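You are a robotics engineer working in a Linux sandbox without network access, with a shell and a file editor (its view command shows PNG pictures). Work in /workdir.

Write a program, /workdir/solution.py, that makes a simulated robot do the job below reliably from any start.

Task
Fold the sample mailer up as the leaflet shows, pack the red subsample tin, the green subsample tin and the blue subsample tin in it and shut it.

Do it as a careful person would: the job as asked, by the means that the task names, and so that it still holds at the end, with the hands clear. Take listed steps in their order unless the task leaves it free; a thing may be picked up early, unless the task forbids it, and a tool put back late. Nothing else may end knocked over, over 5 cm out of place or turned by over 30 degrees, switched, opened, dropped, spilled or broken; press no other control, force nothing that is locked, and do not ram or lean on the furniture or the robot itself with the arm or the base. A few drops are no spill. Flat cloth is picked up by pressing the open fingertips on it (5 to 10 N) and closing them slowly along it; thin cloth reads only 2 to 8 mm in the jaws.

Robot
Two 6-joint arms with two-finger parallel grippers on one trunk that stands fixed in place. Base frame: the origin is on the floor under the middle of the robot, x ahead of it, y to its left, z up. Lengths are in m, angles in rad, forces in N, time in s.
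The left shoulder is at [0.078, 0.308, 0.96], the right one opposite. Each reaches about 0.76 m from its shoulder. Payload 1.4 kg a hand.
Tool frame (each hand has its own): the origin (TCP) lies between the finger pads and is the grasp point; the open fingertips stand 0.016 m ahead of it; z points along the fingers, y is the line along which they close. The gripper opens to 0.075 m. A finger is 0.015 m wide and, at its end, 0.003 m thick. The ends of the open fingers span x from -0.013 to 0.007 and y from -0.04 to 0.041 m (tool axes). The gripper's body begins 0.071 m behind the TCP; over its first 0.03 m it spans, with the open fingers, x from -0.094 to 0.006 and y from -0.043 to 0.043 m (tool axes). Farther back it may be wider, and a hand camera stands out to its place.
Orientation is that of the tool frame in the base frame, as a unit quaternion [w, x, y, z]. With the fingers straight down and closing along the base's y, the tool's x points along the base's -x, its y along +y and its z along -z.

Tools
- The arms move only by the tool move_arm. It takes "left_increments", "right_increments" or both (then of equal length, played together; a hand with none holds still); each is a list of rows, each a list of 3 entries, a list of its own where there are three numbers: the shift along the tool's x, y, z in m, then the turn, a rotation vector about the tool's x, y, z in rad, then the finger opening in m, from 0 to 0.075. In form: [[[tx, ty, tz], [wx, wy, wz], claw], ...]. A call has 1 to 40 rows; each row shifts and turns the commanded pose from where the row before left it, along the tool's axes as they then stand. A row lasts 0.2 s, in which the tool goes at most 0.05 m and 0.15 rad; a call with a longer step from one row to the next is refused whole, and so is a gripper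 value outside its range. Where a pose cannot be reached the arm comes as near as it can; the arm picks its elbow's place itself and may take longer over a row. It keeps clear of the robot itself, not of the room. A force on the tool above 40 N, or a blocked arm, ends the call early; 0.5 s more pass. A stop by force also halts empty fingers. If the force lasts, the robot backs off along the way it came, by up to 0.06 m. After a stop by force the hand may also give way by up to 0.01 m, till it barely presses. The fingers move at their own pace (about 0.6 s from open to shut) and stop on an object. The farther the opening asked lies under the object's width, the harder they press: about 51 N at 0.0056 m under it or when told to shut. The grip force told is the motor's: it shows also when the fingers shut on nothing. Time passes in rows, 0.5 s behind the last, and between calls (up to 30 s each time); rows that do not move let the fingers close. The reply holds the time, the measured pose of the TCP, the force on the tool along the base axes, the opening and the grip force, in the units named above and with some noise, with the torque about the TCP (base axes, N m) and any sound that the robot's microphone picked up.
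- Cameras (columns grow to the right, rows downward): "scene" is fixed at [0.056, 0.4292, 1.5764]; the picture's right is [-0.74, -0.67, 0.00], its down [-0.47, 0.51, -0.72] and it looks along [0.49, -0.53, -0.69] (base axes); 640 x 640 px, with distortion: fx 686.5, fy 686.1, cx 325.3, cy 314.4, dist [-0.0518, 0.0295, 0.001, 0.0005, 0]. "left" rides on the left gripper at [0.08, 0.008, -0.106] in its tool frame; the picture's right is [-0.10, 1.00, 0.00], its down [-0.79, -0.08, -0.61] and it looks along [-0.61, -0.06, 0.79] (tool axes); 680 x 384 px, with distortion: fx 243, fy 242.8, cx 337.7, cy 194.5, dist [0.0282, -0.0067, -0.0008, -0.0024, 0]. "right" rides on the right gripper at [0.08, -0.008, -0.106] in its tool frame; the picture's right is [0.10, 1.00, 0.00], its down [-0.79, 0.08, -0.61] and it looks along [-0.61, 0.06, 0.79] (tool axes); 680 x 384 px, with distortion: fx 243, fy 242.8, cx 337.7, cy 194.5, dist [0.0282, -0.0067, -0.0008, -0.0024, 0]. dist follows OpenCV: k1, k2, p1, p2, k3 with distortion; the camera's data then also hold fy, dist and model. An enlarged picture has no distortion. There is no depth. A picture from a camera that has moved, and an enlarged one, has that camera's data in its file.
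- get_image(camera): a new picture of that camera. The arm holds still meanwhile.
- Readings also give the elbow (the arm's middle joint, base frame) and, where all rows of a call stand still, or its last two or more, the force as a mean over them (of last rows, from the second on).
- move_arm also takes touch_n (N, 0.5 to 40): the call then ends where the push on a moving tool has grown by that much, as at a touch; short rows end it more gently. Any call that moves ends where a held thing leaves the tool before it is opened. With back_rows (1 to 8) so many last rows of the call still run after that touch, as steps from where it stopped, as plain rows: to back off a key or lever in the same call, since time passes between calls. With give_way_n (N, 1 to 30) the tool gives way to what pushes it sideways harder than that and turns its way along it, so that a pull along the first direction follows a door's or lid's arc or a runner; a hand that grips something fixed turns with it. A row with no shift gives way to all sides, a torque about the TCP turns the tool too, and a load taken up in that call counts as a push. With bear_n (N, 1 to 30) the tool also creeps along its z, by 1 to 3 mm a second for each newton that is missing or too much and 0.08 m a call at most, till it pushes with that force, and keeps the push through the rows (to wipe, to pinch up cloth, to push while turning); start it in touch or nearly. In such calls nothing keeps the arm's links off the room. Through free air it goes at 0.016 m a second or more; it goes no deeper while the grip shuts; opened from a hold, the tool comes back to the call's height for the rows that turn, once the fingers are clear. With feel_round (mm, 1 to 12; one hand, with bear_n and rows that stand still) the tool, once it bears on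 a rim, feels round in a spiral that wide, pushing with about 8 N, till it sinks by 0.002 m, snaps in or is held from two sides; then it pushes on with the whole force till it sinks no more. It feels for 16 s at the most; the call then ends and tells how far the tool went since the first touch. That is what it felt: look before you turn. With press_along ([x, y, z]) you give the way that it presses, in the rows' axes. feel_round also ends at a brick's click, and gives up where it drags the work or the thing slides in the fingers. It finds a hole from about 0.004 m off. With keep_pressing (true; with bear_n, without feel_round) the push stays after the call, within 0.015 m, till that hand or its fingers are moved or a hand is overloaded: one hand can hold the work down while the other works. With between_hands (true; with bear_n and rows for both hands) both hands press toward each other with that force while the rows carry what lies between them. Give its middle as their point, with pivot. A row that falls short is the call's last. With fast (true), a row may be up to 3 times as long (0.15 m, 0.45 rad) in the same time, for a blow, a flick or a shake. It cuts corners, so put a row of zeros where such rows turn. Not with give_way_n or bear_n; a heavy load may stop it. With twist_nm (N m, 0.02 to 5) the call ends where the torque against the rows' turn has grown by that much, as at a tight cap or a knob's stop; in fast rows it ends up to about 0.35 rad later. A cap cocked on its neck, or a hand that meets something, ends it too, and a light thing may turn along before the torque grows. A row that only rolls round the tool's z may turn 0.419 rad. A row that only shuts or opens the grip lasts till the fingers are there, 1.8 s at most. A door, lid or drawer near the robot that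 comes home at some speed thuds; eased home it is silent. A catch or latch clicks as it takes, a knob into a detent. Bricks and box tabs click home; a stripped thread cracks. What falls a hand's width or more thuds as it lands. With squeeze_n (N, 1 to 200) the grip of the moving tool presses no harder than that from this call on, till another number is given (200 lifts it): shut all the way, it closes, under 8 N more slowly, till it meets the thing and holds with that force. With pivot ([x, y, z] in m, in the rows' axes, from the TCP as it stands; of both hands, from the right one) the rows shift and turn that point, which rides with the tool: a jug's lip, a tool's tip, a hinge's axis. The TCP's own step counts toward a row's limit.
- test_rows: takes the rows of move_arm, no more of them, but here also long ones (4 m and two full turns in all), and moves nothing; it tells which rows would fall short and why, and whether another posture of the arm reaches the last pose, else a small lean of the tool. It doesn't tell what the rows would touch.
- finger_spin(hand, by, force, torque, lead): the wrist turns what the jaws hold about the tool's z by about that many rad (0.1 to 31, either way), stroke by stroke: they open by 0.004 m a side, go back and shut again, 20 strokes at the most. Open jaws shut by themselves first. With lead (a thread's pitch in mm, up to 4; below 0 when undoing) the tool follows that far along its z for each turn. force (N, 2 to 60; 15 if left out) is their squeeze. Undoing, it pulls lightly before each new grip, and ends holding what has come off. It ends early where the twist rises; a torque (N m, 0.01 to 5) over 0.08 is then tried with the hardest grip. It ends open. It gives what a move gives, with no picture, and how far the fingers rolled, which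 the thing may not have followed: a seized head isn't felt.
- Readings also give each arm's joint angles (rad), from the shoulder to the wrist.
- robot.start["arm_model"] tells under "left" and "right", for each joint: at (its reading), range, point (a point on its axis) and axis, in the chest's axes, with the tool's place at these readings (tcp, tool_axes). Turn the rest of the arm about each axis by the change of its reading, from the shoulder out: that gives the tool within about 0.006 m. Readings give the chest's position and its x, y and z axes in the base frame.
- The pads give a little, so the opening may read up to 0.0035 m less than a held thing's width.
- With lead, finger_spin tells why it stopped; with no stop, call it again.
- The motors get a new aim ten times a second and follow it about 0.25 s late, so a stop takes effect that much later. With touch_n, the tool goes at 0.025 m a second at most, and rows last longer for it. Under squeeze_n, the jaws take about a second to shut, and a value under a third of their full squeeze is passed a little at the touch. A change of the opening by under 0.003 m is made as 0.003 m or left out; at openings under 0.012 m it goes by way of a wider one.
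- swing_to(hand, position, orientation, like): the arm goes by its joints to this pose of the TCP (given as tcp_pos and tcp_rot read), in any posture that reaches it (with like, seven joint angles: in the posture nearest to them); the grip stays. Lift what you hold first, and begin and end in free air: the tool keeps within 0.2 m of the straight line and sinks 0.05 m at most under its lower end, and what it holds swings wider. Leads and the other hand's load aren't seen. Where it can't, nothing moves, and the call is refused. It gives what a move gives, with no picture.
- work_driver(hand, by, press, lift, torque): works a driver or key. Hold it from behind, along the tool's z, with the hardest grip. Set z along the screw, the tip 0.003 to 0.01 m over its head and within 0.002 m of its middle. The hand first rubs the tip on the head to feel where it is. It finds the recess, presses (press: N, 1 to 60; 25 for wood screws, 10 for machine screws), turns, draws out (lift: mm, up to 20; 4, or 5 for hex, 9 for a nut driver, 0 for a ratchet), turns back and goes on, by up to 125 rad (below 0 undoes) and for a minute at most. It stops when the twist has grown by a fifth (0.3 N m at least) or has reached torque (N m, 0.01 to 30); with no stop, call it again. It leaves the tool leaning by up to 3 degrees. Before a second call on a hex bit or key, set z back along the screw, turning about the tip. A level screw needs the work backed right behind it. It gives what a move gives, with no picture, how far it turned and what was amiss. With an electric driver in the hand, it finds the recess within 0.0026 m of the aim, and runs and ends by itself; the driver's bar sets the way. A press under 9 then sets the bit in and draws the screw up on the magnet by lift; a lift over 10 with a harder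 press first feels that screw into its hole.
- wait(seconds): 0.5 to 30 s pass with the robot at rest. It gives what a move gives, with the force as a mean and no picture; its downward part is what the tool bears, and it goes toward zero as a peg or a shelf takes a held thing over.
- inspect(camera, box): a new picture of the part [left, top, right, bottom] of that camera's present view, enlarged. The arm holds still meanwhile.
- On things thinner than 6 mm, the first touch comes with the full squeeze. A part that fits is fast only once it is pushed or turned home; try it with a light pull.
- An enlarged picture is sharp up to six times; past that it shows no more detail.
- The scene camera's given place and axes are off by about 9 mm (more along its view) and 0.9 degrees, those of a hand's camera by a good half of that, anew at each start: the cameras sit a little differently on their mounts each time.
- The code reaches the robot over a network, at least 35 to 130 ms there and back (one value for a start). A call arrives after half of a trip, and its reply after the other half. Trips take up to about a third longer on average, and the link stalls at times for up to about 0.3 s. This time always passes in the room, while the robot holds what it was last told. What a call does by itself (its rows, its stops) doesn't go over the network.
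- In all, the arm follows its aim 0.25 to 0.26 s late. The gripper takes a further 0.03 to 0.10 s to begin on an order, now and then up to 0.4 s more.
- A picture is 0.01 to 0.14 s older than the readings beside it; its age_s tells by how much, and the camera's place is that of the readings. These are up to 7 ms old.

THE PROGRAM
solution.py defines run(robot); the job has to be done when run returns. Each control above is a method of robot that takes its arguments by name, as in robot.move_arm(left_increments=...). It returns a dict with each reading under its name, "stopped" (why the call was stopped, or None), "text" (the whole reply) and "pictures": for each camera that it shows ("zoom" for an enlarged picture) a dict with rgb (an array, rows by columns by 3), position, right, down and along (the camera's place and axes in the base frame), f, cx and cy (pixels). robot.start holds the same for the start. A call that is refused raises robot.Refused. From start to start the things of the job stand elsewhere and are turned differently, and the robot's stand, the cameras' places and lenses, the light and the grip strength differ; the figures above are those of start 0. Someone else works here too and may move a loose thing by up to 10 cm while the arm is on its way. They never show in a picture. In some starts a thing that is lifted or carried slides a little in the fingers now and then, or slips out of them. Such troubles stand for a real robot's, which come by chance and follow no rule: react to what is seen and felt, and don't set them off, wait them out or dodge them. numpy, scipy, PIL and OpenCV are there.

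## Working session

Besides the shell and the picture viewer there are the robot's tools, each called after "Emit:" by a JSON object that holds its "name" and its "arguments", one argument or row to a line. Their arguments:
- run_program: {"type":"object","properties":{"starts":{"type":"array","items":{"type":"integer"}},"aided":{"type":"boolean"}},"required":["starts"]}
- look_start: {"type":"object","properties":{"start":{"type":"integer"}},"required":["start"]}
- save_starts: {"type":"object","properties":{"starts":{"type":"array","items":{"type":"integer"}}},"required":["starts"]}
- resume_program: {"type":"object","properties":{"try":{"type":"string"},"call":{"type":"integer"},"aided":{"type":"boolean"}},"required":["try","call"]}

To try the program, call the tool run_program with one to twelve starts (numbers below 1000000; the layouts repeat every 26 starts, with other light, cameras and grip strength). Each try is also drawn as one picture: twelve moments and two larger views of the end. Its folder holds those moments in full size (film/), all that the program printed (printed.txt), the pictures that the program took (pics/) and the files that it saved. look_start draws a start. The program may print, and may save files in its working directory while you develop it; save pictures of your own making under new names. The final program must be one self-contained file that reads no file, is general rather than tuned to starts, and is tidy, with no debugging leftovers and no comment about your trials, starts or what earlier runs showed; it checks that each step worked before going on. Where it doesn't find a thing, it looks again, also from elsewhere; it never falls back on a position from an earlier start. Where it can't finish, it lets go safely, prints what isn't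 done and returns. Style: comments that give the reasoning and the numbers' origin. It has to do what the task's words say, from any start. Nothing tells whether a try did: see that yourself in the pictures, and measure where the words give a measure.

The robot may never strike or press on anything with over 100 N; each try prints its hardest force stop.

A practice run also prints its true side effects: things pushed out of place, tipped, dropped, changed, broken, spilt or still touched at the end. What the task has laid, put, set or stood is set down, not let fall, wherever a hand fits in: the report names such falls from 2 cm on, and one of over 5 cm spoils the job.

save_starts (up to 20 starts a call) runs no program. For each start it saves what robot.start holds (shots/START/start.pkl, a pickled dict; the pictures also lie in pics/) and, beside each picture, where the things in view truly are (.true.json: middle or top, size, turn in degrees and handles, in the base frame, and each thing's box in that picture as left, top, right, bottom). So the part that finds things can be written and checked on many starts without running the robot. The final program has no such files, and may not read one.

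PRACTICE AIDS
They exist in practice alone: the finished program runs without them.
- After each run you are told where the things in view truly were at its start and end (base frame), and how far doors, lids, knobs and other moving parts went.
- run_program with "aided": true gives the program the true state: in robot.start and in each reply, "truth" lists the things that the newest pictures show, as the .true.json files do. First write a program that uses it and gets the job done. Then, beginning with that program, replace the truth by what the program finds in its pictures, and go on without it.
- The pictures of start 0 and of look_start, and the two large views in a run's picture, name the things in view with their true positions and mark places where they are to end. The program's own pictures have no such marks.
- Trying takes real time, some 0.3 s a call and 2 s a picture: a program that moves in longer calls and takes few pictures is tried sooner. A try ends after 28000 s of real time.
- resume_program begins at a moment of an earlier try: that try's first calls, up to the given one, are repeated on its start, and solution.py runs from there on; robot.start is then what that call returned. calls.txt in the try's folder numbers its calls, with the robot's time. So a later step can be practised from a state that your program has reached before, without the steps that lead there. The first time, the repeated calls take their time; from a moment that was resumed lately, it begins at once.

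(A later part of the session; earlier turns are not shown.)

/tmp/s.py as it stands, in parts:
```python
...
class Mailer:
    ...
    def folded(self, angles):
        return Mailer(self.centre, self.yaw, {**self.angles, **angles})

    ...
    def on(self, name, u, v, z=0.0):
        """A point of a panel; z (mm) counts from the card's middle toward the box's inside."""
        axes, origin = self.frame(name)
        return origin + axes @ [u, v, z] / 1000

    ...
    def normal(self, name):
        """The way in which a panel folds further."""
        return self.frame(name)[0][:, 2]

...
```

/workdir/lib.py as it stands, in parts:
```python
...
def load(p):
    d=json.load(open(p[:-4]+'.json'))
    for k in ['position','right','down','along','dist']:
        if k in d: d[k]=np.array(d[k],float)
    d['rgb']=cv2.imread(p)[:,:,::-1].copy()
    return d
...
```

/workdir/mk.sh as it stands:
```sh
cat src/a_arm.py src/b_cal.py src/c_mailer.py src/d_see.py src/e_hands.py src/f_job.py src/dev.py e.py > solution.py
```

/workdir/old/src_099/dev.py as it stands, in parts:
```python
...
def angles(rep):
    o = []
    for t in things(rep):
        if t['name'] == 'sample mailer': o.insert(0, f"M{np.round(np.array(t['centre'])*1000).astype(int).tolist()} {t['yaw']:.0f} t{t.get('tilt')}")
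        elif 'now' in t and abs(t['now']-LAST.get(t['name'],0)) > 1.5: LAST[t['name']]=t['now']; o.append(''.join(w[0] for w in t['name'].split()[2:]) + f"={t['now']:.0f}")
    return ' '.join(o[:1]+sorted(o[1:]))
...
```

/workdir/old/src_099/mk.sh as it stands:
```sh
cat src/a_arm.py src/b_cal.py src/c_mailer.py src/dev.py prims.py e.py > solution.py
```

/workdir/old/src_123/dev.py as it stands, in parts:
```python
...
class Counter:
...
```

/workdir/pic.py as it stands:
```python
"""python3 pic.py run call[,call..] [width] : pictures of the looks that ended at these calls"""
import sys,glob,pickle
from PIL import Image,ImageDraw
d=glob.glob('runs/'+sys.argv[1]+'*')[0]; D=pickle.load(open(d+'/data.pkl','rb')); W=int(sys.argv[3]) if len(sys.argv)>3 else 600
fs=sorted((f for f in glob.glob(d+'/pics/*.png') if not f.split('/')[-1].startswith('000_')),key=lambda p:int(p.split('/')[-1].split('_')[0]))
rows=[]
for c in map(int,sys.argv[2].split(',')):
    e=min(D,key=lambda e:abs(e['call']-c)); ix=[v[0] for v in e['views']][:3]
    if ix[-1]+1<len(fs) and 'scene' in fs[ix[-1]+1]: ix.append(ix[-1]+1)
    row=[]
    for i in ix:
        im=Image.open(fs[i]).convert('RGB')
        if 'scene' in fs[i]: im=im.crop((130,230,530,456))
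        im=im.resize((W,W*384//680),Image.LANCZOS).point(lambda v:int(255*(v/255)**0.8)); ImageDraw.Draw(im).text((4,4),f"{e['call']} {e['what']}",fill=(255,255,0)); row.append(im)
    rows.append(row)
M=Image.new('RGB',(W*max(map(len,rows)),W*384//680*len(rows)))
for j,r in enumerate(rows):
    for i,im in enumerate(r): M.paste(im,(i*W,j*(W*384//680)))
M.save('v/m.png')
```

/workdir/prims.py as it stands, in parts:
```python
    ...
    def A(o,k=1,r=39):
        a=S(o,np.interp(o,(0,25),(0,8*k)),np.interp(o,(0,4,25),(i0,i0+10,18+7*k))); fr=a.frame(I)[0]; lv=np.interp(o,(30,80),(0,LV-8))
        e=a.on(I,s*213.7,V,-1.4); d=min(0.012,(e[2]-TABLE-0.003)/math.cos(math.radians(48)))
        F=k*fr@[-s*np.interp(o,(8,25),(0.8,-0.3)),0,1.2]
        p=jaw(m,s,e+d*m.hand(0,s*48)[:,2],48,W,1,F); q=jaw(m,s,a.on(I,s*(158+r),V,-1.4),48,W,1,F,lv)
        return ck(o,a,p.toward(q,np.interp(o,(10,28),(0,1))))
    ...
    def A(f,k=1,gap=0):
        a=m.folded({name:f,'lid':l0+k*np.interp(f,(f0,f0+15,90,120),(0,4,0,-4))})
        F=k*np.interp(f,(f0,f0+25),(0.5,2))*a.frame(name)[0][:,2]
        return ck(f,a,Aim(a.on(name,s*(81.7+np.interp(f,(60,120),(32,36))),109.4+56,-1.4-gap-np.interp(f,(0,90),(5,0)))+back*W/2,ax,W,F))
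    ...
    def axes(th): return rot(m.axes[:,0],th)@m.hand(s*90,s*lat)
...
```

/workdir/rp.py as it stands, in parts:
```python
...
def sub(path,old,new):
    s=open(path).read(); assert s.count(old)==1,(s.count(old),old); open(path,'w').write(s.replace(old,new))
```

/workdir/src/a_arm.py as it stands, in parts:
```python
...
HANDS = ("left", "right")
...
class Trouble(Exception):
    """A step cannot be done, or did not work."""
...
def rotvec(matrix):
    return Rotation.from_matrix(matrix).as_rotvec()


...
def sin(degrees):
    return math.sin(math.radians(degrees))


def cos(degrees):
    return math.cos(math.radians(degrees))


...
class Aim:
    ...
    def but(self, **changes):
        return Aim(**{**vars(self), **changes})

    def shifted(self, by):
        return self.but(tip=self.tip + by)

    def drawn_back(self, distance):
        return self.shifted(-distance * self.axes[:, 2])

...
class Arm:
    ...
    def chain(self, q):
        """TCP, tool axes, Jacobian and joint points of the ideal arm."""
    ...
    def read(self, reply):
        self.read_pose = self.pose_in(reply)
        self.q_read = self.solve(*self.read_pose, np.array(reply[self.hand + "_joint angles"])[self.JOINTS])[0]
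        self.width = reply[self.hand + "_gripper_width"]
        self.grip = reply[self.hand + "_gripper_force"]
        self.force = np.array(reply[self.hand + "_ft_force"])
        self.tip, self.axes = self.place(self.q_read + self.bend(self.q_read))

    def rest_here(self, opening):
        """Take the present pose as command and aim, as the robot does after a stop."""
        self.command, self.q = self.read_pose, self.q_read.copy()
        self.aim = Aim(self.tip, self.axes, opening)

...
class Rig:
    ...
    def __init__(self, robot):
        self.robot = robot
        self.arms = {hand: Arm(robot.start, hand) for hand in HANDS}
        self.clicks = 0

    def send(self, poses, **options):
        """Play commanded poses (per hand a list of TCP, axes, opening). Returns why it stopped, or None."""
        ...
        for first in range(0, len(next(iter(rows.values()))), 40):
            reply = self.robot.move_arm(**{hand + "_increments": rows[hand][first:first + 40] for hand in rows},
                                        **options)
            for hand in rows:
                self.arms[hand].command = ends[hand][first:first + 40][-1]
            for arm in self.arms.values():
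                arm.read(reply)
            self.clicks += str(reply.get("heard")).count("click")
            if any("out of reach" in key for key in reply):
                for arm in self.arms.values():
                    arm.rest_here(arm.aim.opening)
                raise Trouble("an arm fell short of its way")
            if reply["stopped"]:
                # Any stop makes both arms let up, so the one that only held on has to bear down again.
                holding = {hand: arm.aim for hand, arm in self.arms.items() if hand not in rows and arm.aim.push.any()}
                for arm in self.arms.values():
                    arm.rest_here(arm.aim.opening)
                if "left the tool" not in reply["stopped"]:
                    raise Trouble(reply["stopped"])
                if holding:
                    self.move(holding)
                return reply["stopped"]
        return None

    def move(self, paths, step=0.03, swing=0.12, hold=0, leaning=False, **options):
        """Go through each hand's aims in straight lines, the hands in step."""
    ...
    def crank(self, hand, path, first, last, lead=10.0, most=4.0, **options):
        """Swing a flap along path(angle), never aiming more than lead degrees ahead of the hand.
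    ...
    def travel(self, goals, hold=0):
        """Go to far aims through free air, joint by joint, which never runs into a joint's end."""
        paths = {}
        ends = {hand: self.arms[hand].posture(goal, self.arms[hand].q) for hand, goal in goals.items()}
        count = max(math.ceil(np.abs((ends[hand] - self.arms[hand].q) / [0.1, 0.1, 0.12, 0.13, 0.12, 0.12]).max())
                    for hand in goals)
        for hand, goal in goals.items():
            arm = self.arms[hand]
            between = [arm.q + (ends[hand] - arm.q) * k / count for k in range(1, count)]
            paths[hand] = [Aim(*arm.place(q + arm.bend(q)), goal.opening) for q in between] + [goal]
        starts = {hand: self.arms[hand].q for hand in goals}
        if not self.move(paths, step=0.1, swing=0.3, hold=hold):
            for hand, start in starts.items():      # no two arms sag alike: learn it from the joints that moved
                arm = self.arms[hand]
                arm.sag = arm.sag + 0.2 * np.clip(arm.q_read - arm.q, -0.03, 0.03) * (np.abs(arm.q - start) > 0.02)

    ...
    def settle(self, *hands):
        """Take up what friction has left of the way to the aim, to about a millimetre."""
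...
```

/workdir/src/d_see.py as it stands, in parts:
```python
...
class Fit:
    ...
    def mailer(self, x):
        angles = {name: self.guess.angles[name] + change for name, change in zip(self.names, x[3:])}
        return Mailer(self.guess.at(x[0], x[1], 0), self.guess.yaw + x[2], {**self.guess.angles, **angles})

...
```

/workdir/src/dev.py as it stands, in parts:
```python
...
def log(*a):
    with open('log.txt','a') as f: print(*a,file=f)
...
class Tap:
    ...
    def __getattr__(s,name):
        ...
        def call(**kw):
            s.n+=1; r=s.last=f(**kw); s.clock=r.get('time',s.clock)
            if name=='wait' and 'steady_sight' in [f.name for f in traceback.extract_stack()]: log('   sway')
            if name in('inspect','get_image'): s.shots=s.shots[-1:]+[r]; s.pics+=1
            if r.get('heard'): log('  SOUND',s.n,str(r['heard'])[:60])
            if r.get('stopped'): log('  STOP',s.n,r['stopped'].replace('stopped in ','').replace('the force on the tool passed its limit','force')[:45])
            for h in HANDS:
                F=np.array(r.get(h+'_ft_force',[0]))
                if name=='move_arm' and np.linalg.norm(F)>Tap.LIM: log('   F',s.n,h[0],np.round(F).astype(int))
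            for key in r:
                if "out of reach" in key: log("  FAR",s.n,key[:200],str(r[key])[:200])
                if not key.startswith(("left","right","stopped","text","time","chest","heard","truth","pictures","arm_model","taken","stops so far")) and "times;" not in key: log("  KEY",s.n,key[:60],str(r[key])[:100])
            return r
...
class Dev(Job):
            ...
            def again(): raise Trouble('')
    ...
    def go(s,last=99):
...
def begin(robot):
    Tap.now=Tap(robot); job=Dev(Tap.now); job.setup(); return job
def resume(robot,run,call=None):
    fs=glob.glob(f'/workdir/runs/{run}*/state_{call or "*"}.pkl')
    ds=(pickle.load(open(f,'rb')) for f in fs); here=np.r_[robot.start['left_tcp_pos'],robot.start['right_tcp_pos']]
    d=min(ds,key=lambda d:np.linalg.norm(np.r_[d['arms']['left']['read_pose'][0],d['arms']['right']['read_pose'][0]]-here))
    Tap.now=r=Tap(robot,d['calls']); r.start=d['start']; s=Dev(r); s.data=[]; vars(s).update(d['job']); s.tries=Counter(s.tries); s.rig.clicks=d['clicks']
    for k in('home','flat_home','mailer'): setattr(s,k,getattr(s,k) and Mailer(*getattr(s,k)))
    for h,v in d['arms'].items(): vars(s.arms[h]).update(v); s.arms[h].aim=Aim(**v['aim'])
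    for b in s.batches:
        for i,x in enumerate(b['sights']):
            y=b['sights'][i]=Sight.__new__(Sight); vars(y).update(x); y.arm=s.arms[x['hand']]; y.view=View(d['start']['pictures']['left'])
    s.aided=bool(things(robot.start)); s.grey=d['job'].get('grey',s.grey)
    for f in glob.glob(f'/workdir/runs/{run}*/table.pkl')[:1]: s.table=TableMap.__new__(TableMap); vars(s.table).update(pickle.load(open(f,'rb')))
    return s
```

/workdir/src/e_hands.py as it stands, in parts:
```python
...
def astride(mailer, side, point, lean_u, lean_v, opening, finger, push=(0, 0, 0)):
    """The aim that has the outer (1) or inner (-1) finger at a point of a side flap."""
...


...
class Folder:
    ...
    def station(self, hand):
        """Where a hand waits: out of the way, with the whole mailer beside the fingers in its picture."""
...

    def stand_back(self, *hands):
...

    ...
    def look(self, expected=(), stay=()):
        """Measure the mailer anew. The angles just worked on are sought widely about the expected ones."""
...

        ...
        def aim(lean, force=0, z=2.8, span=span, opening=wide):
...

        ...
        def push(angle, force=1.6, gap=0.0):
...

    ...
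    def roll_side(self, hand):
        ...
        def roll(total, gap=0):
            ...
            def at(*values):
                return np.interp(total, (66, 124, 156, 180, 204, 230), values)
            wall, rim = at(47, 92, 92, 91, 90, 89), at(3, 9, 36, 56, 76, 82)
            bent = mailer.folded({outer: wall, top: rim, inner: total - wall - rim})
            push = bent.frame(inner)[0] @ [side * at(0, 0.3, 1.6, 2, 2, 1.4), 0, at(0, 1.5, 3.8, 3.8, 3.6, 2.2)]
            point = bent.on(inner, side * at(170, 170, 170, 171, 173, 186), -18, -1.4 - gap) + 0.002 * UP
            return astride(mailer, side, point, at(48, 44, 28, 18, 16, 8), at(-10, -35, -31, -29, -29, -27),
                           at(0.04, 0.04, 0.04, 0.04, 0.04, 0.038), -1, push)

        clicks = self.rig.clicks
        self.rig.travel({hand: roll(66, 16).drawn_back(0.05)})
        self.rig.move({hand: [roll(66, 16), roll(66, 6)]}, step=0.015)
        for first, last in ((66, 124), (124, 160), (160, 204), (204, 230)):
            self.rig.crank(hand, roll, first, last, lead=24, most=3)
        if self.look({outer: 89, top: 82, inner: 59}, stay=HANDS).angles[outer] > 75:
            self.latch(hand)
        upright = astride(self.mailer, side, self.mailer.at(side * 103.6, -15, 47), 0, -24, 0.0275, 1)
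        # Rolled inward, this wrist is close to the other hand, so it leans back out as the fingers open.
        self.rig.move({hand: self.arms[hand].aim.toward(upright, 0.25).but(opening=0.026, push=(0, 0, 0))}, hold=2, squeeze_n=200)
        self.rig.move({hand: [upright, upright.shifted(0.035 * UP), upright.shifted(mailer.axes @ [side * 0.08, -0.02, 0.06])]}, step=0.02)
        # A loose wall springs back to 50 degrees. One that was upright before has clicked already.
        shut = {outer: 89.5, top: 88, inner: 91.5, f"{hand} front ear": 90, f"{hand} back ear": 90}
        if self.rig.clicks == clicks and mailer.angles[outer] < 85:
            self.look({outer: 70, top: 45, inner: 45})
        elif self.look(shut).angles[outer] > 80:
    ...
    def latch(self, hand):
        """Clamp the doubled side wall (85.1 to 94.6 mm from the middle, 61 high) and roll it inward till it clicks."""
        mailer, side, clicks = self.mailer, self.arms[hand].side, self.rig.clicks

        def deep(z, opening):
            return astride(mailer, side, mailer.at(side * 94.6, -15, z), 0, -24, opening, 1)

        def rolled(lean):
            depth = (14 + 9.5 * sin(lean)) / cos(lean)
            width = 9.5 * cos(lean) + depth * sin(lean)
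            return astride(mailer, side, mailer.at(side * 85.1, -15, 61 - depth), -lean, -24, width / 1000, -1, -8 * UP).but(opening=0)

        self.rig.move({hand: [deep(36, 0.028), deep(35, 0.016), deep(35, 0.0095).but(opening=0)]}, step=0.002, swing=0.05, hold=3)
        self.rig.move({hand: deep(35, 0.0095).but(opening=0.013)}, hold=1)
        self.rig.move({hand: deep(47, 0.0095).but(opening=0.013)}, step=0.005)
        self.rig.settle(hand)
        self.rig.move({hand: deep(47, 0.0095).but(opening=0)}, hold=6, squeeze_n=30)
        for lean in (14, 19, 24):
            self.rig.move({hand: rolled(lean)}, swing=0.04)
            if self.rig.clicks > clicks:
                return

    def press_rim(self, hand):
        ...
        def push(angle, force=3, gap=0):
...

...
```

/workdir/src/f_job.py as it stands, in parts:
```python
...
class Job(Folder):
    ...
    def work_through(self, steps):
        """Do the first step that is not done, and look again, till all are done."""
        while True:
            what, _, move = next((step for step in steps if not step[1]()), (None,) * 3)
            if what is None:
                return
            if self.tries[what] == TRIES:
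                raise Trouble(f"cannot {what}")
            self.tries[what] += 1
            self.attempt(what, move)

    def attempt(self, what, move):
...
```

```bash
cd /workdir && python3 pic.py 132_start51 738,777 480; sed -n '123,$p' runs/132_start51/log.txt | head -0; sed -n '/crease the left side/,/pack the red/p' runs/132_start51/log.txt | cut -c1-120 | grep '^  ' | tail -32; python3 - <<'E'
import pickle,numpy as np
M=pickle.load(open('/workdir/runs/132_start51/moves.pkl','rb'))
for m in M:
    if 626<=m['call']<=636 or 720<=m['call']<=736 or 783<=m['call']<=816 and m['h']=='right': print(m['call'],m['h'][0],m['by'][-2:],np.round(m['tip']*1000),np.round(m['F']),np.round(m['q'],2) if 'q' in m and m['call']<740 else '')
E
```

```text
   147 M1,-2,0 riw=10   
   157 M1,-1,0 fw=7   
   200 M5,1,2 fw=10 bw=30   
   221 M5,3,4 fw=51   
   227 M5,3,4    
   245 M2,-4,5 bw=136 l=5 rlw=-17   
   259 M2,9,3 bw=95 l=-0 rbe=-41 rlw=-5 lbe=-40   
   271 M-3,-2,1 fw=88   
   286 M-4,-3,0 rbe=57   
   296 M-4,-2,0 bw=82 rbe=83   
   310 M-4,-2,0 rfe=80   
   316 M-0,18,-3 fw=50   
   328 M1,-4,0 fw=88   
   342 M2,-5,1 bw=92 lbe=57   
   352 M2,-4,1 bw=84 lbe=76   
   366 M2,-4,1 lfe=79   
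   385 M3,-4,1 lfe=84 low=47 lwt=3 liw=14   
   393 M3,-4,1 bw=86 lbe=82   
   419 M4,-4,1 low=92 lwt=91 liw=57 liw!50 lbe!90  
  STOP 423 row 1 (left hand): the held thing left the to
  SOUND 428 click
   433 M2,-6,2 lfe=90 lbe=94 low=90 lwt=82 liw=92   
   439 M2,2,1 lwt=88   
   450 M-2,-6,1 fw=88   
   469 M-3,-6,1 row=49 rwt=1 riw=15   
   487 M-4,-7,1 rfe=85 row=92 rwt=83 riw=56 rwt!99 riw!40  
  SOUND 494 click
   499 M-3,-7,1 rfe=86 rbe=88 row=89 rwt=76 riw=91   
   508 M-3,-7,1 l=-21 rwt=88   
   514 M-2,-2,1    
   524 M-3,-2,0    
   534 M-3,-2,0    
626 r ['set_in', 'carry'] [-1. -0. -3.] [ 0. -0.  3.] [ 0.54  0.69  1.73  0.44  1.28 -0.86]
628 r ['set_in', 'settle'] [ 2.  1. -0.] [ 0. -1. -2.] 
629 r ['set_in', 'carry'] [2. 2. 3.] [1. 0. 6.] [ 0.54  0.7   1.73  0.42  1.28 -0.86]
631 r ['set_in', 'settle'] [2. 2. 3.] [-0. -0.  6.] 
633 r ['make_safe', 'back_off'] [-10.  -5.  -8.] [3. 3. 3.] [ 0.5   0.67  1.79  0.34  1.2  -0.87]
634 r ['make_safe', 'back_off'] [-17.  -9. -17.] [ 6.  4. -3.] [ 0.48  0.6   1.8   0.41  1.19 -0.9 ]
635 r ['make_safe', 'back_off'] [-18.  -9. -17.] [-0.  1. -4.] [ 0.45  0.52  1.79  0.52  1.18 -0.93]
636 l ['stand_back', 'travel'] [-5. -5. -1.] [-2. -1.  0.] [0.1  0.18 1.79 1.02 1.39 0.27]
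636 r ['stand_back', 'travel'] [-19. -11. -17.] [ 4. -1.  1.] [-0.09  0.16  1.8   1.02  1.36  0.13]
720 l ['hold_wall', 'let_go'] [-3.  1. -2.] [ 0.  1. -4.] [ 0.53  0.56  1.94  0.27  0.96 -1.06]
721 l ['hold_wall', 'let_go'] [ 7. -6.  8.] [-0.  1. -3.] [ 0.53  0.56  1.94  0.27  0.95 -1.06]
722 l ['hold_wall', 'let_go'] [-1. -5.  2.] [ 4. -1.  0.] [ 0.21  0.25  2.05  0.7   0.9  -1.44]
723 l ['stand_back', 'travel'] [-2. -3.  2.] [-0. -2. -3.] [0.1  0.18 1.79 1.02 1.4  0.27]
726 r ['hold_wall', 'travel'] [-13.  -0. -17.] [-1. -0.  2.] [ 0.39  0.23  2.2   0.27  0.96 -0.94]
727 r ['crack_wing', 'hold_wall'] [-11.   0. -15.] [ 1. -1.  3.] [ 0.44  0.32  2.21  0.15  0.98 -0.88]
729 r ['hold_wall', 'settle'] [-4.  2.  0.] [ 1.  1. -4.] 
730 r ['crack_wing', 'hold_wall'] [-2.  6. -8.] [-0. -1.  2.] [ 0.49  0.42  2.2   0.03  1.   -0.83]
732 r ['hold_wall', 'settle'] [-5. -0. -2.] [-1.  0. -3.] 
733 r ['crack_wing', 'hold_wall'] [-6.  6. -1.] [4. 2. 4.] [ 0.46  0.4   2.21  0.04  0.99 -0.85]
734 r ['crack_wing', 'hold_wall'] [-9.  8. -9.] [-2. -0. 26.] [ 0.46  0.41  2.21  0.05  1.   -0.85]
784 r ['crease_lid', 'travel'] [-15.   1. -14.] [-7. -2. -2.] 
785 r ['<lambda>', 'crease_lid'] [-18.   6.  -2.] [6. 2. 2.] 
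787 r ['crease_lid', 'settle'] [-5.  1. -4.] [-7. -4. -4.] 
788 r ['crease_lid', 'crank'] [-11.   3.  -7.] [7. 4. 2.] 
789 r ['crease_lid', 'crank'] [-11.   3.  -9.] [7. 5. 2.] 
790 r ['crease_lid', 'crank'] [-9.  5. -6.] [5. 3. 3.] 
791 r ['crease_lid', 'crank'] [-10.   6.  -7.] [4. 3. 2.] 
792 r ['crease_lid', 'crank'] [-10.   6. -15.] [1. 1. 5.] 
794 r ['<lambda>', 'crease_lid'] [-19.   1.  -8.] [-1.  1. -4.] 
795 r ['stand_back', 'travel'] [-14.  -4. -12.] [ 5. -0.  1.] 
798 r ['tuck_in', 'travel'] [-22.   4. -18.] [-0. -1.  2.] 
799 r ['<lambda>', 'tuck_in'] [-19.   6. -15.] [-1.  1.  2.] 
801 r ['tuck_in', 'settle'] [-13.  14.   2.] [-3. -5. -1.] 
803 r ['<lambda>', 'tuck_in'] [-24.  10. -13.] [-3.  0.  5.] 
804 r ['<lambda>', 'tuck_in'] [-31.  15. -17.] [-2.  7.  3.] 
805 r ['<lambda>', 'tuck_in'] [-32.  15. -18.] [-7.  1.  6.] 
806 r ['<lambda>', 'tuck_in'] [-31.  15. -17.] [-10.  -3.   6.] 
807 r ['<lambda>', 'tuck_in'] [-20.  14. -13.] [-9. -4.  3.] 
808 r ['<lambda>', 'tuck_in'] [-18.  13. -15.] [-5.  0.  4.] 
809 r ['<lambda>', 'tuck_in'] [-18.  13. -16.] [-4.  2.  4.] 
810 r ['<lambda>', 'tuck_in'] [-16.   6. -16.] [ 1.  6. -1.] 
811 r ['<lambda>', 'tuck_in'] [-14.   4. -19.] [-3.  1.  3.] 
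812 r ['<lambda>', 'tuck_in'] [-14.   3. -20.] [-2.  0.  4.] 
813 r ['<lambda>', 'tuck_in'] [-11.   2. -13.] [-2.  0.  6.] 
814 r ['<lambda>', 'tuck_in'] [ 6. 12. -0.] [-4. -4. 12.] 
815 r ['<lambda>', 'tuck_in'] [-17.   5. -11.] [ 1.  0. -3.] 
816 r ['stand_back', 'travel'] [-15.  -4. -11.] [4. 1. 1.] 
```

View /workdir/v/m.png

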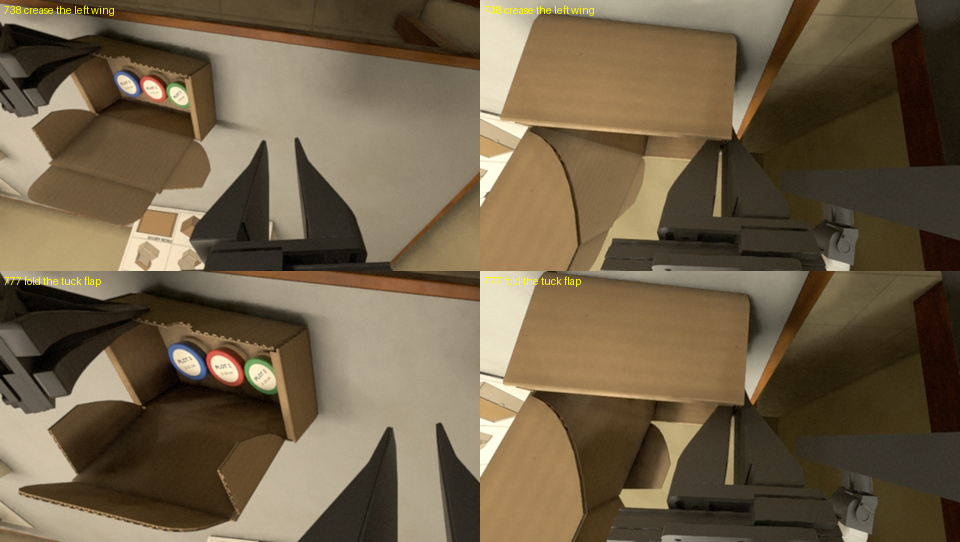

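```bash
cd /workdir && sed -n 1,150p src/a_arm.py; python3 - <<'E'
import pickle,numpy as np,glob
st=pickle.load(open('/workdir/shots/0/start.pkl','rb'))
for h in('left','right'): print([j['range'] for j in st['arm_model'][h]['joints']] if 'joints' in st['arm_model'][h] else st['arm_model'][h].keys())
E=[]
for d in glob.glob('/workdir/runs/1[23]?_*'):
    try: M=pickle.load(open(d+'/moves.pkl','rb'))
    except Exception: continue
    e=[np.linalg.norm(m['tip'])*1000 for m in M if m['by']==['stand_back','travel']]
    if e and int(d.split('/')[-1][:3])>=125: print(d.split('/')[-1],len(e),np.round(np.percentile(e,[50,90,100]),1),end=' | ')
E
```

```text
import itertools
import math
from collections import Counter
from contextlib import suppress

import cv2
import numpy as np
from scipy.spatial.transform import Rotation

HANDS = ("left", "right")
OTHER = {"left": "right", "right": "left"}
TABLE = 0.740                        # height of the table top (m)
TIP = 0.016                          # the fingertips stand this far ahead of the TCP (m)
DOWN = np.diag([-1.0, 1.0, -1.0])    # fingers straight down, closing along the base's y
UP = np.array([0.0, 0.0, 1.0])


class Trouble(Exception):
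    """A step cannot be done, or did not work."""


class OutOfReach(Trouble):
    """A pose lies beyond the arm's joints. Nothing has moved."""


def turn(vector):
    """Rotation matrix of a rotation vector (rad)."""
    return cv2.Rodrigues(np.asarray(vector, float))[0]


def rot(axis, degrees):
    """Rotation matrix about 'x', 'y', 'z' or a unit vector."""
    axis = np.eye(3)["xyz".index(axis)] if isinstance(axis, str) else np.asarray(axis, float)
    return turn(axis * math.radians(degrees))


def rotvec(matrix):
    return Rotation.from_matrix(matrix).as_rotvec()


def skew(vector):
    """The matrix that takes the cross product with this vector from the left."""
    x, y, z = vector
    return np.array([[0, -z, y], [z, 0, -x], [-y, x, 0]])


def unit(vector):
    return vector / np.linalg.norm(vector, axis=-1, keepdims=True)


def sin(degrees):
    return math.sin(math.radians(degrees))


def cos(degrees):
    return math.cos(math.radians(degrees))


def wrap(degrees):
    return (degrees + 180) % 360 - 180


# ---------------------------------------------------------------- the arms

# Measured on this type of arm, per joint from the shoulder out.
PLAY = np.array([7.3, 24.0, 18.9, 21.0, 17.0, 16.0]) * 1e-3     # friction leaves a joint this far short (rad)
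SAG = np.array([-0.9, 4.4, 0.9, 2.5, -1.3, -2.2]) * 1e-3        # its steady offset from the command (rad)
GAIN = np.array([80.0, 80.0, 80.0, 10.0, 10.0, 10.0])           # motor stiffness (N m / rad)
FLEX = np.radians([0.06, 0.051, 0.073, 0.41, 0.44, 0.4])        # give behind the encoder (rad / N m)
BACKLASH = np.radians([-0.157, -0.112, -0.029, -0.038, -0.093, -0.046])

# What differs anew each time, with its spread: six joint zeros, the camera's
# shift and turn on its mount, and the shift and turn of the arm's foot.
CAL_SPREAD = np.r_[0.02, 0.02, 0.02, 0.07, 0.03, 0.04, [0.008] * 3, [0.008] * 3,
                   0.015, 0.006, 0.006, 0.006, 0.015, 0.002]


class Aim:
    """Where a hand is to be: the point between its fingertips, its axes, its
    opening, and the force that it is to put on what it touches."""

    def __init__(self, tip, axes, opening, push=(0, 0, 0)):
        self.tip, self.axes, self.opening = np.array(tip, float), axes, opening
        self.push = np.array(push, float)

    def but(self, **changes):
        return Aim(**{**vars(self), **changes})

    def shifted(self, by):
        return self.but(tip=self.tip + by)

    def drawn_back(self, distance):
        return self.shifted(-distance * self.axes[:, 2])

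    def toward(self, other, share):
        return Aim(self.tip + share * (other.tip - self.tip),
                   self.axes @ turn(share * rotvec(self.axes.T @ other.axes)),
                   self.opening + share * (other.opening - self.opening),
                   self.push + share * (other.push - self.push))


class Arm:
    """One arm: its kinematics as read, and the corrections that give its true pose."""

    JOINTS = [0, 1, 3, 4, 5, 6]     # the third entry of the readings is a fixed dummy

    def __init__(self, start, hand):
        self.hand = hand
        self.side = 1 if hand == "right" else -1
        model = start["arm_model"][hand]
        chest, origin = np.array(start["chest axes"], float).T, np.array(start["chest position"])
        self.zero = np.array(model["at"])[self.JOINTS]
        self.low, self.high = np.array(model["range"])[self.JOINTS].T
        self.points = np.array(model["point"])[self.JOINTS] @ chest.T + origin
        self.joint_axes = unit(np.array(model["axis"])[self.JOINTS] @ chest.T)
        self.tcp0 = chest @ model["tcp"] + origin
        self.axes0 = Rotation.from_matrix(chest @ np.array(model["tool_axes"]).T).as_matrix()
        self.foot = self.points[0]
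        self.cal = np.zeros(18)
        self.sag = SAG.copy()
        self.lead = np.zeros(6)     # side of its play on which each joint lies, -1 to 1
        self.load = np.zeros(6)     # joint torques that the intended push takes
        self.extra = np.zeros(6)    # further torques, learnt from how far the hand lags
        self.read(start)
        self.rest_here(self.width)

    def chain(self, q):
        """TCP, tool axes, Jacobian and joint points of the ideal arm."""
        R, shift = np.eye(3), np.zeros(3)
        axes, points = np.empty((6, 3)), np.empty((6, 3))
        for i in range(6):
            axes[i], points[i] = R @ self.joint_axes[i], R @ self.points[i] + shift
            R = R @ turn(self.joint_axes[i] * (q[i] - self.zero[i]))
            shift = points[i] - R @ self.points[i]
        tcp = R @ self.tcp0 + shift
        return tcp, R @ self.axes0, np.vstack([np.cross(axes, tcp - points).T, axes.T]), points

    def solve(self, tcp, axes, q, bounds=(-np.inf, np.inf)):
        """Joint angles of the ideal arm for a pose, starting from q, and the miss (m, degrees).

        Where a joint is at its bound, the fingertips keep their place and the hand leans.
        """
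        q, (low, high) = np.clip(q, *bounds), bounds
        for _ in range(40):
            at, now, jacobian, _ = self.chain(q)
            error = np.r_[tcp - at + TIP * (axes - now)[:, 2], 0.02 * rotvec(axes @ now.T)]
            jacobian = np.r_[jacobian[:3] - skew(TIP * now[:, 2]) @ jacobian[3:], 0.02 * jacobian[3:]]
            for _ in range(3):
                step = np.linalg.solve(jacobian.T @ jacobian + 1e-6 * np.eye(6), jacobian.T @ error)
                stuck = (q <= low) & (step < 0) | (q >= high) & (step > 0)
dict_keys(['at', 'range', 'point', 'axis', 'slides', 'tcp', 'tool_axes'])
dict_keys(['at', 'range', 'point', 'axis', 'slides', 'tcp', 'tool_axes'])
132_start78 47 [2.6 4.  4.2] | 132_start95 50 [2.7 3.7 4.7] | 128_start45 56 [2.4 3.8 4.8] | 125_start43 32 [2.4 5.4 9.6] | 128_start49 46 [2.3 3.4 5.9] | 132_start91 56 [2.5 3.9 5.1] | 132_start81 48 [2.7 3.7 4.1] | 128_start41 44 [2.3 3.9 4.7] | 125_start72 59 [2.3 3.5 4.4] | 128_start37 45 [2.3 3.8 6.1] | 125_start58 48 [2.1 4.3 5.6] | 125_start62 55 [2.9 4.2 5.5] | 132_start68 2 [1.4 1.7 1.8] | 128_start48 47 [2.8 4.2 6.5] | 128_start31 47 [2.7 4.1 4.9] | 125_start59 56 [3.2 6.9 8.8] | 132_start70 45 [3.1 4.7 8.3] | 128_start47 46 [2.2 3.9 4.7] | 128_start44 56 [3.4 5.2 7.9] | 132_start51 74 [ 4.2 18.5 27.7] | 125_start54 50 [2.5 4.  4.7] | 132_start50 49 [3.  4.6 5.7] | 128_start40 49 [ 2.3  4.2 11.7] | 125_start64 54 [2.3 4.5 9.9] | 128_start34 55 [2.5 3.5 5.1] | 125_start55 46 [2.8 3.8 4.5] | 132_start85 51 [2.5 4.6 5.7] | 132_start98 56 [2.4 3.5 4.6] | 
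```

```bash
cd /workdir && cat > e.py <<'E'
def run(robot):
    job=begin(robot); robot=job.robot; A=job.arms['right']; L=job.arms['left']; rig=job.rig
    log(np.round(A.low,2),np.round(A.high,2))
    def err(tag): log(tag,robot.n,*[(np.round((a.tip-a.aim.tip)*1000,1),np.round(np.degrees(rotvec(a.axes@a.aim.axes.T)),1)) for a in (L,A)])
    def there_and_back():
        rig.travel({h:job.station(h).shifted([0.05,0,0.03]) for h in HANDS},hold=1); err('out'); job.stand_back(*HANDS); err('back')
    def anchor(a):
        x,y,z,w=Rotation.from_matrix(a.command[1]).as_quat()
        r=robot.swing_to(hand=a.hand,position=a.command[0].tolist(),orientation=[w,x,y,z],like=np.insert(a.q,2,0).tolist())
        for b in (L,A): b.read(r)
        log(r['text'][:150].replace('\n',' '),r['time'])
    job.stand_back(*HANDS); err('st'); there_and_back()
    log(robot.clock); anchor(A); err('swung'); there_and_back()
    # too far for the wrist
    q=A.q.copy(); path=[]
    for k in range(1,9): q2=q.copy(); q2[4]+=k*0.06; path.append(A.chain(q2)[:2]+(0.02,))
    try: rig.send({'right':path})
    except Trouble as e: log(e, robot.last['text'][:400].replace('\n',' '))
    log(np.round(A.q_read,3)); job.stand_back(*HANDS); err('after far'); there_and_back()
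    anchor(A); anchor(L); err('swung'); there_and_back()
E
sh mk.sh
```

```text
(no output)
```

Emit:
{"name": "run_program", "arguments": {
  "starts": [0]
}}

```text
start 0: the program ran to its end; ended at 22 s after 13 calls; force stops 0; side effects: none; picture: runs/133_start0/film.png
truly, at the start (base frame, m): sample mailer middle [0.474, -0.143, 0.741], turned -88.0 degrees; subsample tin middle [0.545, 0.081, 0.749], turned 179.0 degrees; sample mailer inside top [0.478, -0.143, 0.743], turned -88.0 degrees; subsample tin middle [0.511, 0.187, 0.749], turned 0.0 degrees; subsample tin middle [0.594, -0.366, 0.749], turned 173.0 degrees; sample mailer right front ear middle [0.398, -0.258, 0.741], turned to -0.0 degrees (shut 90.0, open 0.0); sample mailer front wall middle [0.394, -0.146, 0.741], turned to -0.0 degrees (shut 90.0, open 0.0); sample mailer right outer wall middle [0.477, -0.266, 0.741], turned to -0.0 degrees (shut 90.0, open 0.0); sample mailer right wall top middle [0.478, -0.298, 0.741], turned to -0.0 degrees (shut 90.0, open 0.0); sample mailer right inner wall middle [0.479, -0.33, 0.741], turned to 0.0 degrees (shut 90.0, open 0.0); sample mailer left front ear middle [0.392, -0.033, 0.741], turned to -0.0 degrees (shut 90.0, open 0.0); sample mailer right back ear middle [0.556, -0.253, 0.741], turned to 0.0 degrees (shut 90.0, open 0.0); sample mailer back wall middle [0.555, -0.141, 0.741], turned to -0.0 degrees (shut 90.0, open 0.0); sample mailer left outer wall middle [0.47, -0.021, 0.741], turned to -0.0 degrees (shut 90.0, open 0.0); sample mailer left wall top middle [0.469, 0.012, 0.741], turned to -0.0 degrees (shut 90.0, open 0.0); sample mailer left back ear middle [0.55, -0.029, 0.741], turned to 0.0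 degrees (shut 90.0, open 0.0)
truly, at the end (base frame, m): sample mailer middle [0.474, -0.143, 0.741], turned -88.0 degrees; subsample tin middle [0.545, 0.081, 0.749], turned 179.0 degrees; sample mailer inside top [0.478, -0.143, 0.743], turned -88.0 degrees; subsample tin middle [0.511, 0.187, 0.749], turned 0.0 degrees; subsample tin middle [0.594, -0.366, 0.749], turned 173.0 degrees; sample mailer right front ear middle [0.398, -0.258, 0.741], turned to -0.0 degrees (shut 90.0, open 0.0); sample mailer right wall top middle [0.478, -0.298, 0.741], turned to -0.0 degrees (shut 90.0, open 0.0); sample mailer right outer wall middle [0.477, -0.266, 0.741], turned to -0.0 degrees (shut 90.0, open 0.0); sample mailer right inner wall middle [0.479, -0.33, 0.741], turned to 0.0 degrees (shut 90.0, open 0.0); sample mailer front wall middle [0.394, -0.146, 0.741], turned to -0.0 degrees (shut 90.0, open 0.0); sample mailer left inner wall middle [0.469, 0.043, 0.741], turned to -0.0 degrees (shut 90.0, open 0.0); sample mailer right back ear middle [0.556, -0.253, 0.741], turned to 0.0 degrees (shut 90.0, open 0.0); sample mailer left wall top middle [0.469, 0.012, 0.741], turned to -0.0 degrees (shut 90.0, open 0.0); sample mailer left front ear middle [0.392, -0.033, 0.741], turned to -0.0 degrees (shut 90.0, open 0.0); sample mailer back wall middle [0.555, -0.141, 0.741], turned to -0.0 degrees (shut 90.0, open 0.0); sample mailer left outer wall middle [0.47, -0.021, 0.741], turned to -0.0 degrees (shut 90.0, open 0.0)
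truly, parts that move: sample mailer right front ear turns from 90 (shut) to 0 (open) degrees: -0 at the start, -0 to -0 on the way, -0 at the end; sample mailer front wall turns from 90 (shut) to 0 (open) degrees: -0 at the start, -0 to -0 on the way, -0 at the end; sample mailer right outer wall turns from 90 (shut) to 0 (open) degrees: -0 at the start, -0 to -0 on the way, -0 at the end; sample mailer right wall top turns from 90 (shut) to 0 (open) degrees: -0 at the start, -0 to -0 on the way, -0 at the end; sample mailer right inner wall turns from 90 (shut) to 0 (open) degrees: 0 at the start, 0 to 0 on the way, 0 at the end; sample mailer left front ear turns from 90 (shut) to 0 (open) degrees: -0 at the start, -0 to -0 on the way, -0 at the end; sample mailer right back ear turns from 90 (shut) to 0 (open) degrees: 0 at the start, 0 to 0 on the way, 0 at the end; sample mailer back wall turns from 90 (shut) to 0 (open) degrees: -0 at the start, -0 to -0 on the way, -0 at the end
```

```bash
cd /workdir && cat runs/133*/log.txt | sed 's/array//g' | cut -c1-500
```

```text
[-2.58 -1.54  0.03 -1.54  0.03 -2.06] [3.02 2.06 3.05 1.54 3.11 2.06]
st 1 (([ 2.4,  0.6, -0.1]), ([-0. , -0.5,  0.3])) (([ 1.9, -0.2, -1.4]), ([ 0.3, -0.7,  0.4]))
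out 2 (([-2.1, -0.1, -0.3]), ([ 0.2,  0.5, -0.1])) (([-1.7,  2.3,  0.3]), ([ 0.5,  0.5, -0.2]))
back 3 (([2.3, 0.2, 1.1]), ([ 0. , -0.5,  0.2])) (([2.3, 1. , 0.6]), ([ 0.3, -0.7,  0.2]))
6.0
time: 6.8 left_tcp_pos: [0.3331, 0.227, 0.945] left_tcp_rot: [0.048, -0.083, 0.991, -0.092] left_ft_force: [5.6, 0.4, 1.5] left_ft_torque: [-0.05, 0.0 6.8
swung 4 (([2.3, 0.2, 1.1]), ([ 0. , -0.5,  0.2])) (([2.3, 0.9, 0.4]), ([ 0.3, -0.7,  0.2]))
out 5 (([-2.5,  0.4,  0.7]), ([ 0.2,  0.5, -0.1])) (([-1.5,  1.4, -1.3]), ([ 0.5,  0.7, -0.5]))
back 6 (([ 3.1, -0.2, -0.2]), ([-0.1, -0.3,  0.3])) (([1.3, 1.2, 0.7]), ([ 0.2, -0.7,  0.2]))
[-0.081  0.084  1.881  1.081  1.843  0.092]
after far 7 (([ 2.6, -0.5, -0.2]), ([-0.1, -0.3,  0.3])) (([ -5.7, -80.8,   2.5]), ([-25.8,   1.7,  -1.9]))
out 8 (([-3.7,  0.2, -0.2]), ([ 0.2,  0.7, -0.2])) (([-2.5, -1.8, -1.5]), ([-0.7,  0.8, -0.7]))
back 9 (([ 1.6, -0.1,  0.1]), ([ 0. , -0.5,  0.2])) (([ 1.1, -0.5,  1. ]), ([-0.6, -0.5,  0.1]))
time: 17.5 left_tcp_pos: [0.3322, 0.2268, 0.9438] left_tcp_rot: [0.049, -0.083, 0.991, -0.092] left_ft_force: [5.6, 1.4, 1.6] left_ft_torque: [-0.04,  17.5
time: 18.3 left_tcp_pos: [0.3326, 0.2267, 0.9436] left_tcp_rot: [0.05, -0.083, 0.991, -0.093] left_ft_force: [4.1, 1.1, 1.0] left_ft_torque: [-0.03, 0 18.3
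swung 11 (([ 1.8, -0.1, -0.3]), ([-0.1, -0.7,  0.3])) (([ 1.9, -1. ,  0.7]), ([-0.6, -0.6,  0.1]))
out 12 (([-2.5,  0.7, -0.6]), ([ 0.4,  0.4, -0.2])) (([-1.8, -0.1, -0.4]), ([-0.3,  0.6, -0.4]))
back 13 (([ 2.6, -0.5, -0.6]), ([ 0.2, -0.4,  0.2])) (([ 1.9, -1.4,  0.7]), ([-0.4, -0.5,  0.3]))
```

```bash
cd /workdir && python3 - <<'E'
from rp import sub
sub('src/a_arm.py','''            if any("out of reach" in key for key in reply):
                for arm in self.arms.values():
                    arm.rest_here(arm.aim.opening)
                raise Trouble("an arm fell short of its way")
            if reply["stopped"]:
                # Any stop makes both arms let up, so the one that only held on has to bear down again.
                holding = {hand: arm.aim for hand, arm in self.arms.items() if hand not in rows and arm.aim.push.any()}
                for arm in self.arms.values():
                    arm.rest_here(arm.aim.opening)
                if "left the tool" not in reply["stopped"]:
                    raise Trouble(reply["stopped"])
                if holding:
                    self.move(holding)
                return reply["stopped"]
        return None
''','''            stop = "an arm fell short of its way" if any("out of reach" in key for key in reply) else reply["stopped"]
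            if stop:
                # Any stop makes both arms let up, so the one that only held on has to bear down again.
                holding = {hand: arm.aim for hand, arm in self.arms.items() if hand not in rows and arm.aim.push.any()}
                self.adrift = set(HANDS)
                self.anchor(HANDS)
                if "left the tool" not in stop:
                    raise Trouble(stop)
                if holding:
                    self.move(holding)
                return stop
        return None

    def anchor(self, hands):
        """Rows count from the commanded pose, which a stop leaves unknown. A swing to where the hand is sets it anew."""
        for arm in (self.arms[hand] for hand in hands if hand in self.adrift):
            arm.rest_here(arm.aim.opening)
            with suppress(self.robot.Refused):
                self.robot.swing_to(hand=arm.hand, position=arm.command[0].tolist(), like=np.insert(arm.q, 2, 0).tolist(),
                                    orientation=np.roll(Rotation.from_matrix(arm.command[1]).as_quat(), 1).tolist())
                self.adrift.remove(arm.hand)
''')
sub('src/a_arm.py','''        self.clicks = 0

''','''        self.clicks = 0         # how many have been heard
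        self.adrift = set()     # the hands whose commanded pose is not known

''')
sub('src/a_arm.py','''        """Take the present pose as command and aim, as the robot does after a stop."""''','''        """Take the present pose as command and aim."""''')
sub('src/a_arm.py','''        paths = {}
        ends = ''','''        self.anchor(goals)
        paths = {}
        ends = ''')
sub('src/e_hands.py','''        clicks = self.rig.clicks
        self.rig.travel({hand: roll(66, 16).drawn_back(0.05)})
        self.rig.move({hand: [roll(66, 16), roll(66, 6)]}, step=0.015)
        for first, last in ((66, 124), (124, 160), (160, 204), (204, 230)):
            self.rig.crank(hand, roll, first, last, lead=24, most=3)
        if self.look({outer: 89, top: 82, inner: 59}, stay=HANDS).angles[outer] > 75:
            self.latch(hand)
''','''        def stand(wall, gap=0):
            bent = mailer.folded({outer: wall})
            return astride(mailer, side, bent.on(outer, side * 144, -18, -1.4 - gap), 48, np.interp(wall, (47, 92), (-10, -35)),
                           0.074, 1, 2 * (gap == 0) * bent.normal(outer))

        clicks = self.rig.clicks
        if mailer.rolled(hand) < 110:
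            self.rig.travel({hand: roll(66, 16).drawn_back(0.05)})
            self.rig.move({hand: [roll(66, 16), roll(66, 6)]}, step=0.015)
            for first, last in ((66, 124), (124, 160), (160, 204), (204, 230)):
                self.rig.crank(hand, roll, first, last, lead=24, most=3)
        else:       # a flap that has sprung back stays curled, and goes over the ears by itself as its wall is stood up
            near = stand(mailer.angles[outer], 10)
            self.rig.travel({hand: near.drawn_back(0.05)})
            self.rig.move({hand: near}, step=0.015)
            self.rig.crank(hand, stand, mailer.angles[outer], 92, lead=16, most=3)
            self.rig.move({hand: astride(mailer, side, mailer.at(side * 94.6, -15, 46), 8, -27, 0.038, 1, stand(90).push)}, step=0.008)
        if self.look({outer: 89, top: 82, inner: 59}, stay=HANDS).angles[outer] > 75 and self.rig.clicks == clicks:
            self.latch(hand)
''')
sub('src/e_hands.py','''        def rolled(lean):
            depth = (14 + 9.5 * sin(lean)) / cos(lean)
''','''        def rolled(lean, bite):
            depth = (bite + 9.5 * sin(lean)) / cos(lean)
''')
sub('src/e_hands.py','''        self.rig.move({hand: [deep(36, 0.028), deep(35, 0.016), deep(35, 0.0095).but(opening=0)]}, step=0.002, swing=0.05, hold=3)
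        self.rig.move({hand: deep(35, 0.0095).but(opening=0.013)}, hold=1)
        self.rig.move({hand: deep(47, 0.0095).but(opening=0.013)}, step=0.005)
        self.rig.settle(hand)
        self.rig.move({hand: deep(47, 0.0095).but(opening=0)}, hold=6, squeeze_n=30)
        for lean in (14, 19, 24):
            self.rig.move({hand: rolled(lean)}, swing=0.04)
            if self.rig.clicks > clicks:
                return
''','''        # The wedge of the wall may lift the closing fingers by 5 mm, so each new try bites deeper (mm).
        for bite in (14, 18, 21):
            self.rig.move({hand: [deep(36, 0.028), deep(35, 0.016), deep(35, 0.0095).but(opening=0)]},
                          step=0.002, swing=0.05, hold=3, squeeze_n=200)
            self.rig.move({hand: deep(35, 0.0095).but(opening=0.013)}, hold=1)
            self.rig.move({hand: deep(61 - bite, 0.0095).but(opening=0.013)}, step=0.005)
            self.rig.settle(hand)
            self.rig.move({hand: deep(61 - bite, 0.0095).but(opening=0)}, hold=6, squeeze_n=30)
            for lean in (14, 19, 24):
                self.rig.move({hand: rolled(lean, bite)}, swing=0.04)
                if self.rig.clicks > clicks:
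                    return
''')
sub('src/f_job.py','''                raise Trouble(f"cannot {what}")
''','''                raise Trouble(f"cannot {what}")
            if self.edge is not None and self.mailer.centre[0] < self.edge + 0.015:
                raise Trouble("the mailer has slid to the table's edge")
''')
sub('src/dev.py','''            s.n+=1; r=s.last=f(**kw);''','''            s.n+=1
            try: r=s.last=f(**kw)
            except s.Refused as e: log('  REFUSED',s.n,name,str(e)[:120]); raise
            if name=='swing_to': log('   swing',s.n,kw['hand'][0],np.round((np.array(r[kw['hand']+'_tcp_pos'])-kw['position'])*1000).astype(int),round(r['time']-s.clock,1))
            s.n+=0;''')
sub('src/dev.py',"s.tries=Counter(s.tries);","s.tries=Counter(s.tries);")
E
cat > e.py <<'E'
def run(robot):
    job=resume(robot,'132_start51',607); job.go(10)
E
sh mk.sh; python3 mock.py 15 | tail -3; cat last.sh
```

```text
15 ok calls 450 time 1007 rows 3226 pics 98
# last.sh [run] : compact logs
n=${1:-$(ls -d runs/* | sort | tail -1 | cut -d_ -f1 | cut -d/ -f2)}; for d in runs/${n}_*; do echo "== $d"; cat $d/log.txt 2>/dev/null | tr '\n' '~' | sed 's/~   */ | /g; s/a held thing[^|~]*/held-left/g' | tr '~' '\n' | cut -c1-${2:-330} | tail -${3:-100}; done
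```

Emit:
{"name": "resume_program", "arguments": {
  "try": "132_start51",
  "call": 607,
  "aided": true
}}

```text
start 51: the program ran to its end; ended at 1112 s after 72 calls; force stops 0; side effects: mailer front is still touched; picture: runs/134_start51/film.png
truly, at the start (base frame, m): sample mailer middle [0.453, -0.077, 0.741], turned -99.0 degrees; subsample tin middle [0.425, 0.196, 0.749], turned -178.0 degrees; sample mailer inside top [0.456, -0.078, 0.743], turned -99.0 degrees; subsample tin middle [0.508, 0.218, 0.749], turned -147.0 degrees; subsample tin middle [0.611, -0.343, 0.749], turned 21.0 degrees; sample mailer right front ear middle [0.357, -0.176, 0.741], turned to -0.0 degrees (shut 90.0, open 0.0); sample mailer front wall middle [0.373, -0.065, 0.741], turned to 0.0 degrees (shut 90.0, open 0.0); sample mailer right outer wall middle [0.434, -0.198, 0.741], turned to -0.0 degrees (shut 90.0, open 0.0); sample mailer right wall top middle [0.429, -0.23, 0.741], turned to -0.0 degrees (shut 90.0, open 0.0); sample mailer right inner wall middle [0.424, -0.261, 0.741], turned to -0.0 degrees (shut 90.0, open 0.0); sample mailer left front ear middle [0.392, 0.046, 0.741], turned to -0.0 degrees (shut 90.0, open 0.0); sample mailer right back ear middle [0.513, -0.2, 0.741], turned to 0.0 degrees (shut 90.0, open 0.0); sample mailer back wall middle [0.532, -0.09, 0.741], turned to -0.0 degrees (shut 90.0, open 0.0); sample mailer left outer wall middle [0.471, 0.044, 0.741], turned to -0.0 degrees (shut 90.0, open 0.0); sample mailer left wall top middle [0.476, 0.076, 0.741], turned to -0.0 degrees (shut 90.0, open 0.0); sample mailer left back ear middle [0.548, 0.022, 0.741], turned to 0.0 degrees (shut 90.0, open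 0.0)
truly, at the end (base frame, m): sample mailer middle [0.434, -0.017, 0.742], turned -95.0 degrees; subsample tin middle [0.435, -0.017, 0.753], turned 103.0 degrees; sample mailer inside top [0.437, -0.017, 0.743], turned -95.0 degrees; subsample tin middle [0.439, 0.026, 0.752], turned 129.0 degrees; subsample tin middle [0.428, -0.065, 0.753], turned 108.0 degrees; sample mailer left wall top middle [0.441, 0.073, 0.799], turned to 94.7 degrees (shut 90.0, open 0.0); sample mailer left inner wall middle [0.441, 0.069, 0.771], turned to 84.6 degrees (shut 90.0, open 0.0); sample mailer front wall middle [0.382, -0.012, 0.77], turned to 90.5 degrees (shut 90.0, open 0.0); sample mailer left outer wall middle [0.441, 0.076, 0.771], turned to 89.5 degrees (shut 90.0, open 0.0); sample mailer left back ear middle [0.47, 0.071, 0.769], turned to 89.4 degrees (shut 90.0, open 0.0); sample mailer back wall middle [0.485, -0.021, 0.771], turned to 90.3 degrees (shut 90.0, open 0.0); sample mailer left lid wing middle [0.506, 0.081, 0.848], turned to 0.2 degrees (shut 90.0, open 0.0); sample mailer lid middle [0.497, -0.022, 0.848], turned to -15.0 degrees (shut 90.0, open 0.0); sample mailer right inner wall middle [0.426, -0.103, 0.771], turned to 84.7 degrees (shut 90.0, open 0.0); sample mailer right wall top middle [0.426, -0.107, 0.799], turned to 94.5 degrees (shut 90.0, open 0.0); sample mailer right outer wall middle [0.426, -0.11, 0.771], turned to 89.5 degrees (shut 90.0, open 0.0)
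truly, parts that move: sample mailer right front ear turns from 90 (shut) to 0 (open) degrees: -0 at the start, -0 to 140.2 on the way, 89.4 at the end; sample mailer front wall turns from 90 (shut) to 0 (open) degrees: 0 at the start, 0 to 104.1 on the way, 90.5 at the end; sample mailer right outer wall turns from 90 (shut) to 0 (open) degrees: -0 at the start, -0.2 to 90.5 on the way, 89.5 at the end; sample mailer right wall top turns from 90 (shut) to 0 (open) degrees: -0 at the start, -0.6 to 98.7 on the way, 94.5 at the end; sample mailer right inner wall turns from 90 (shut) to 0 (open) degrees: -0 at the start, -0 to 110.9 on the way, 84.7 at the end; sample mailer left front ear turns from 90 (shut) to 0 (open) degrees: -0 at the start, -0 to 134.1 on the way, 89.4 at the end; sample mailer right back ear turns from 90 (shut) to 0 (open) degrees: 0 at the start, -73.8 to 139 on the way, 89.4 at the end; sample mailer back wall turns from 90 (shut) to 0 (open) degrees: -0 at the start, -0 to 161.2 on the way, 90.3 at the end
```

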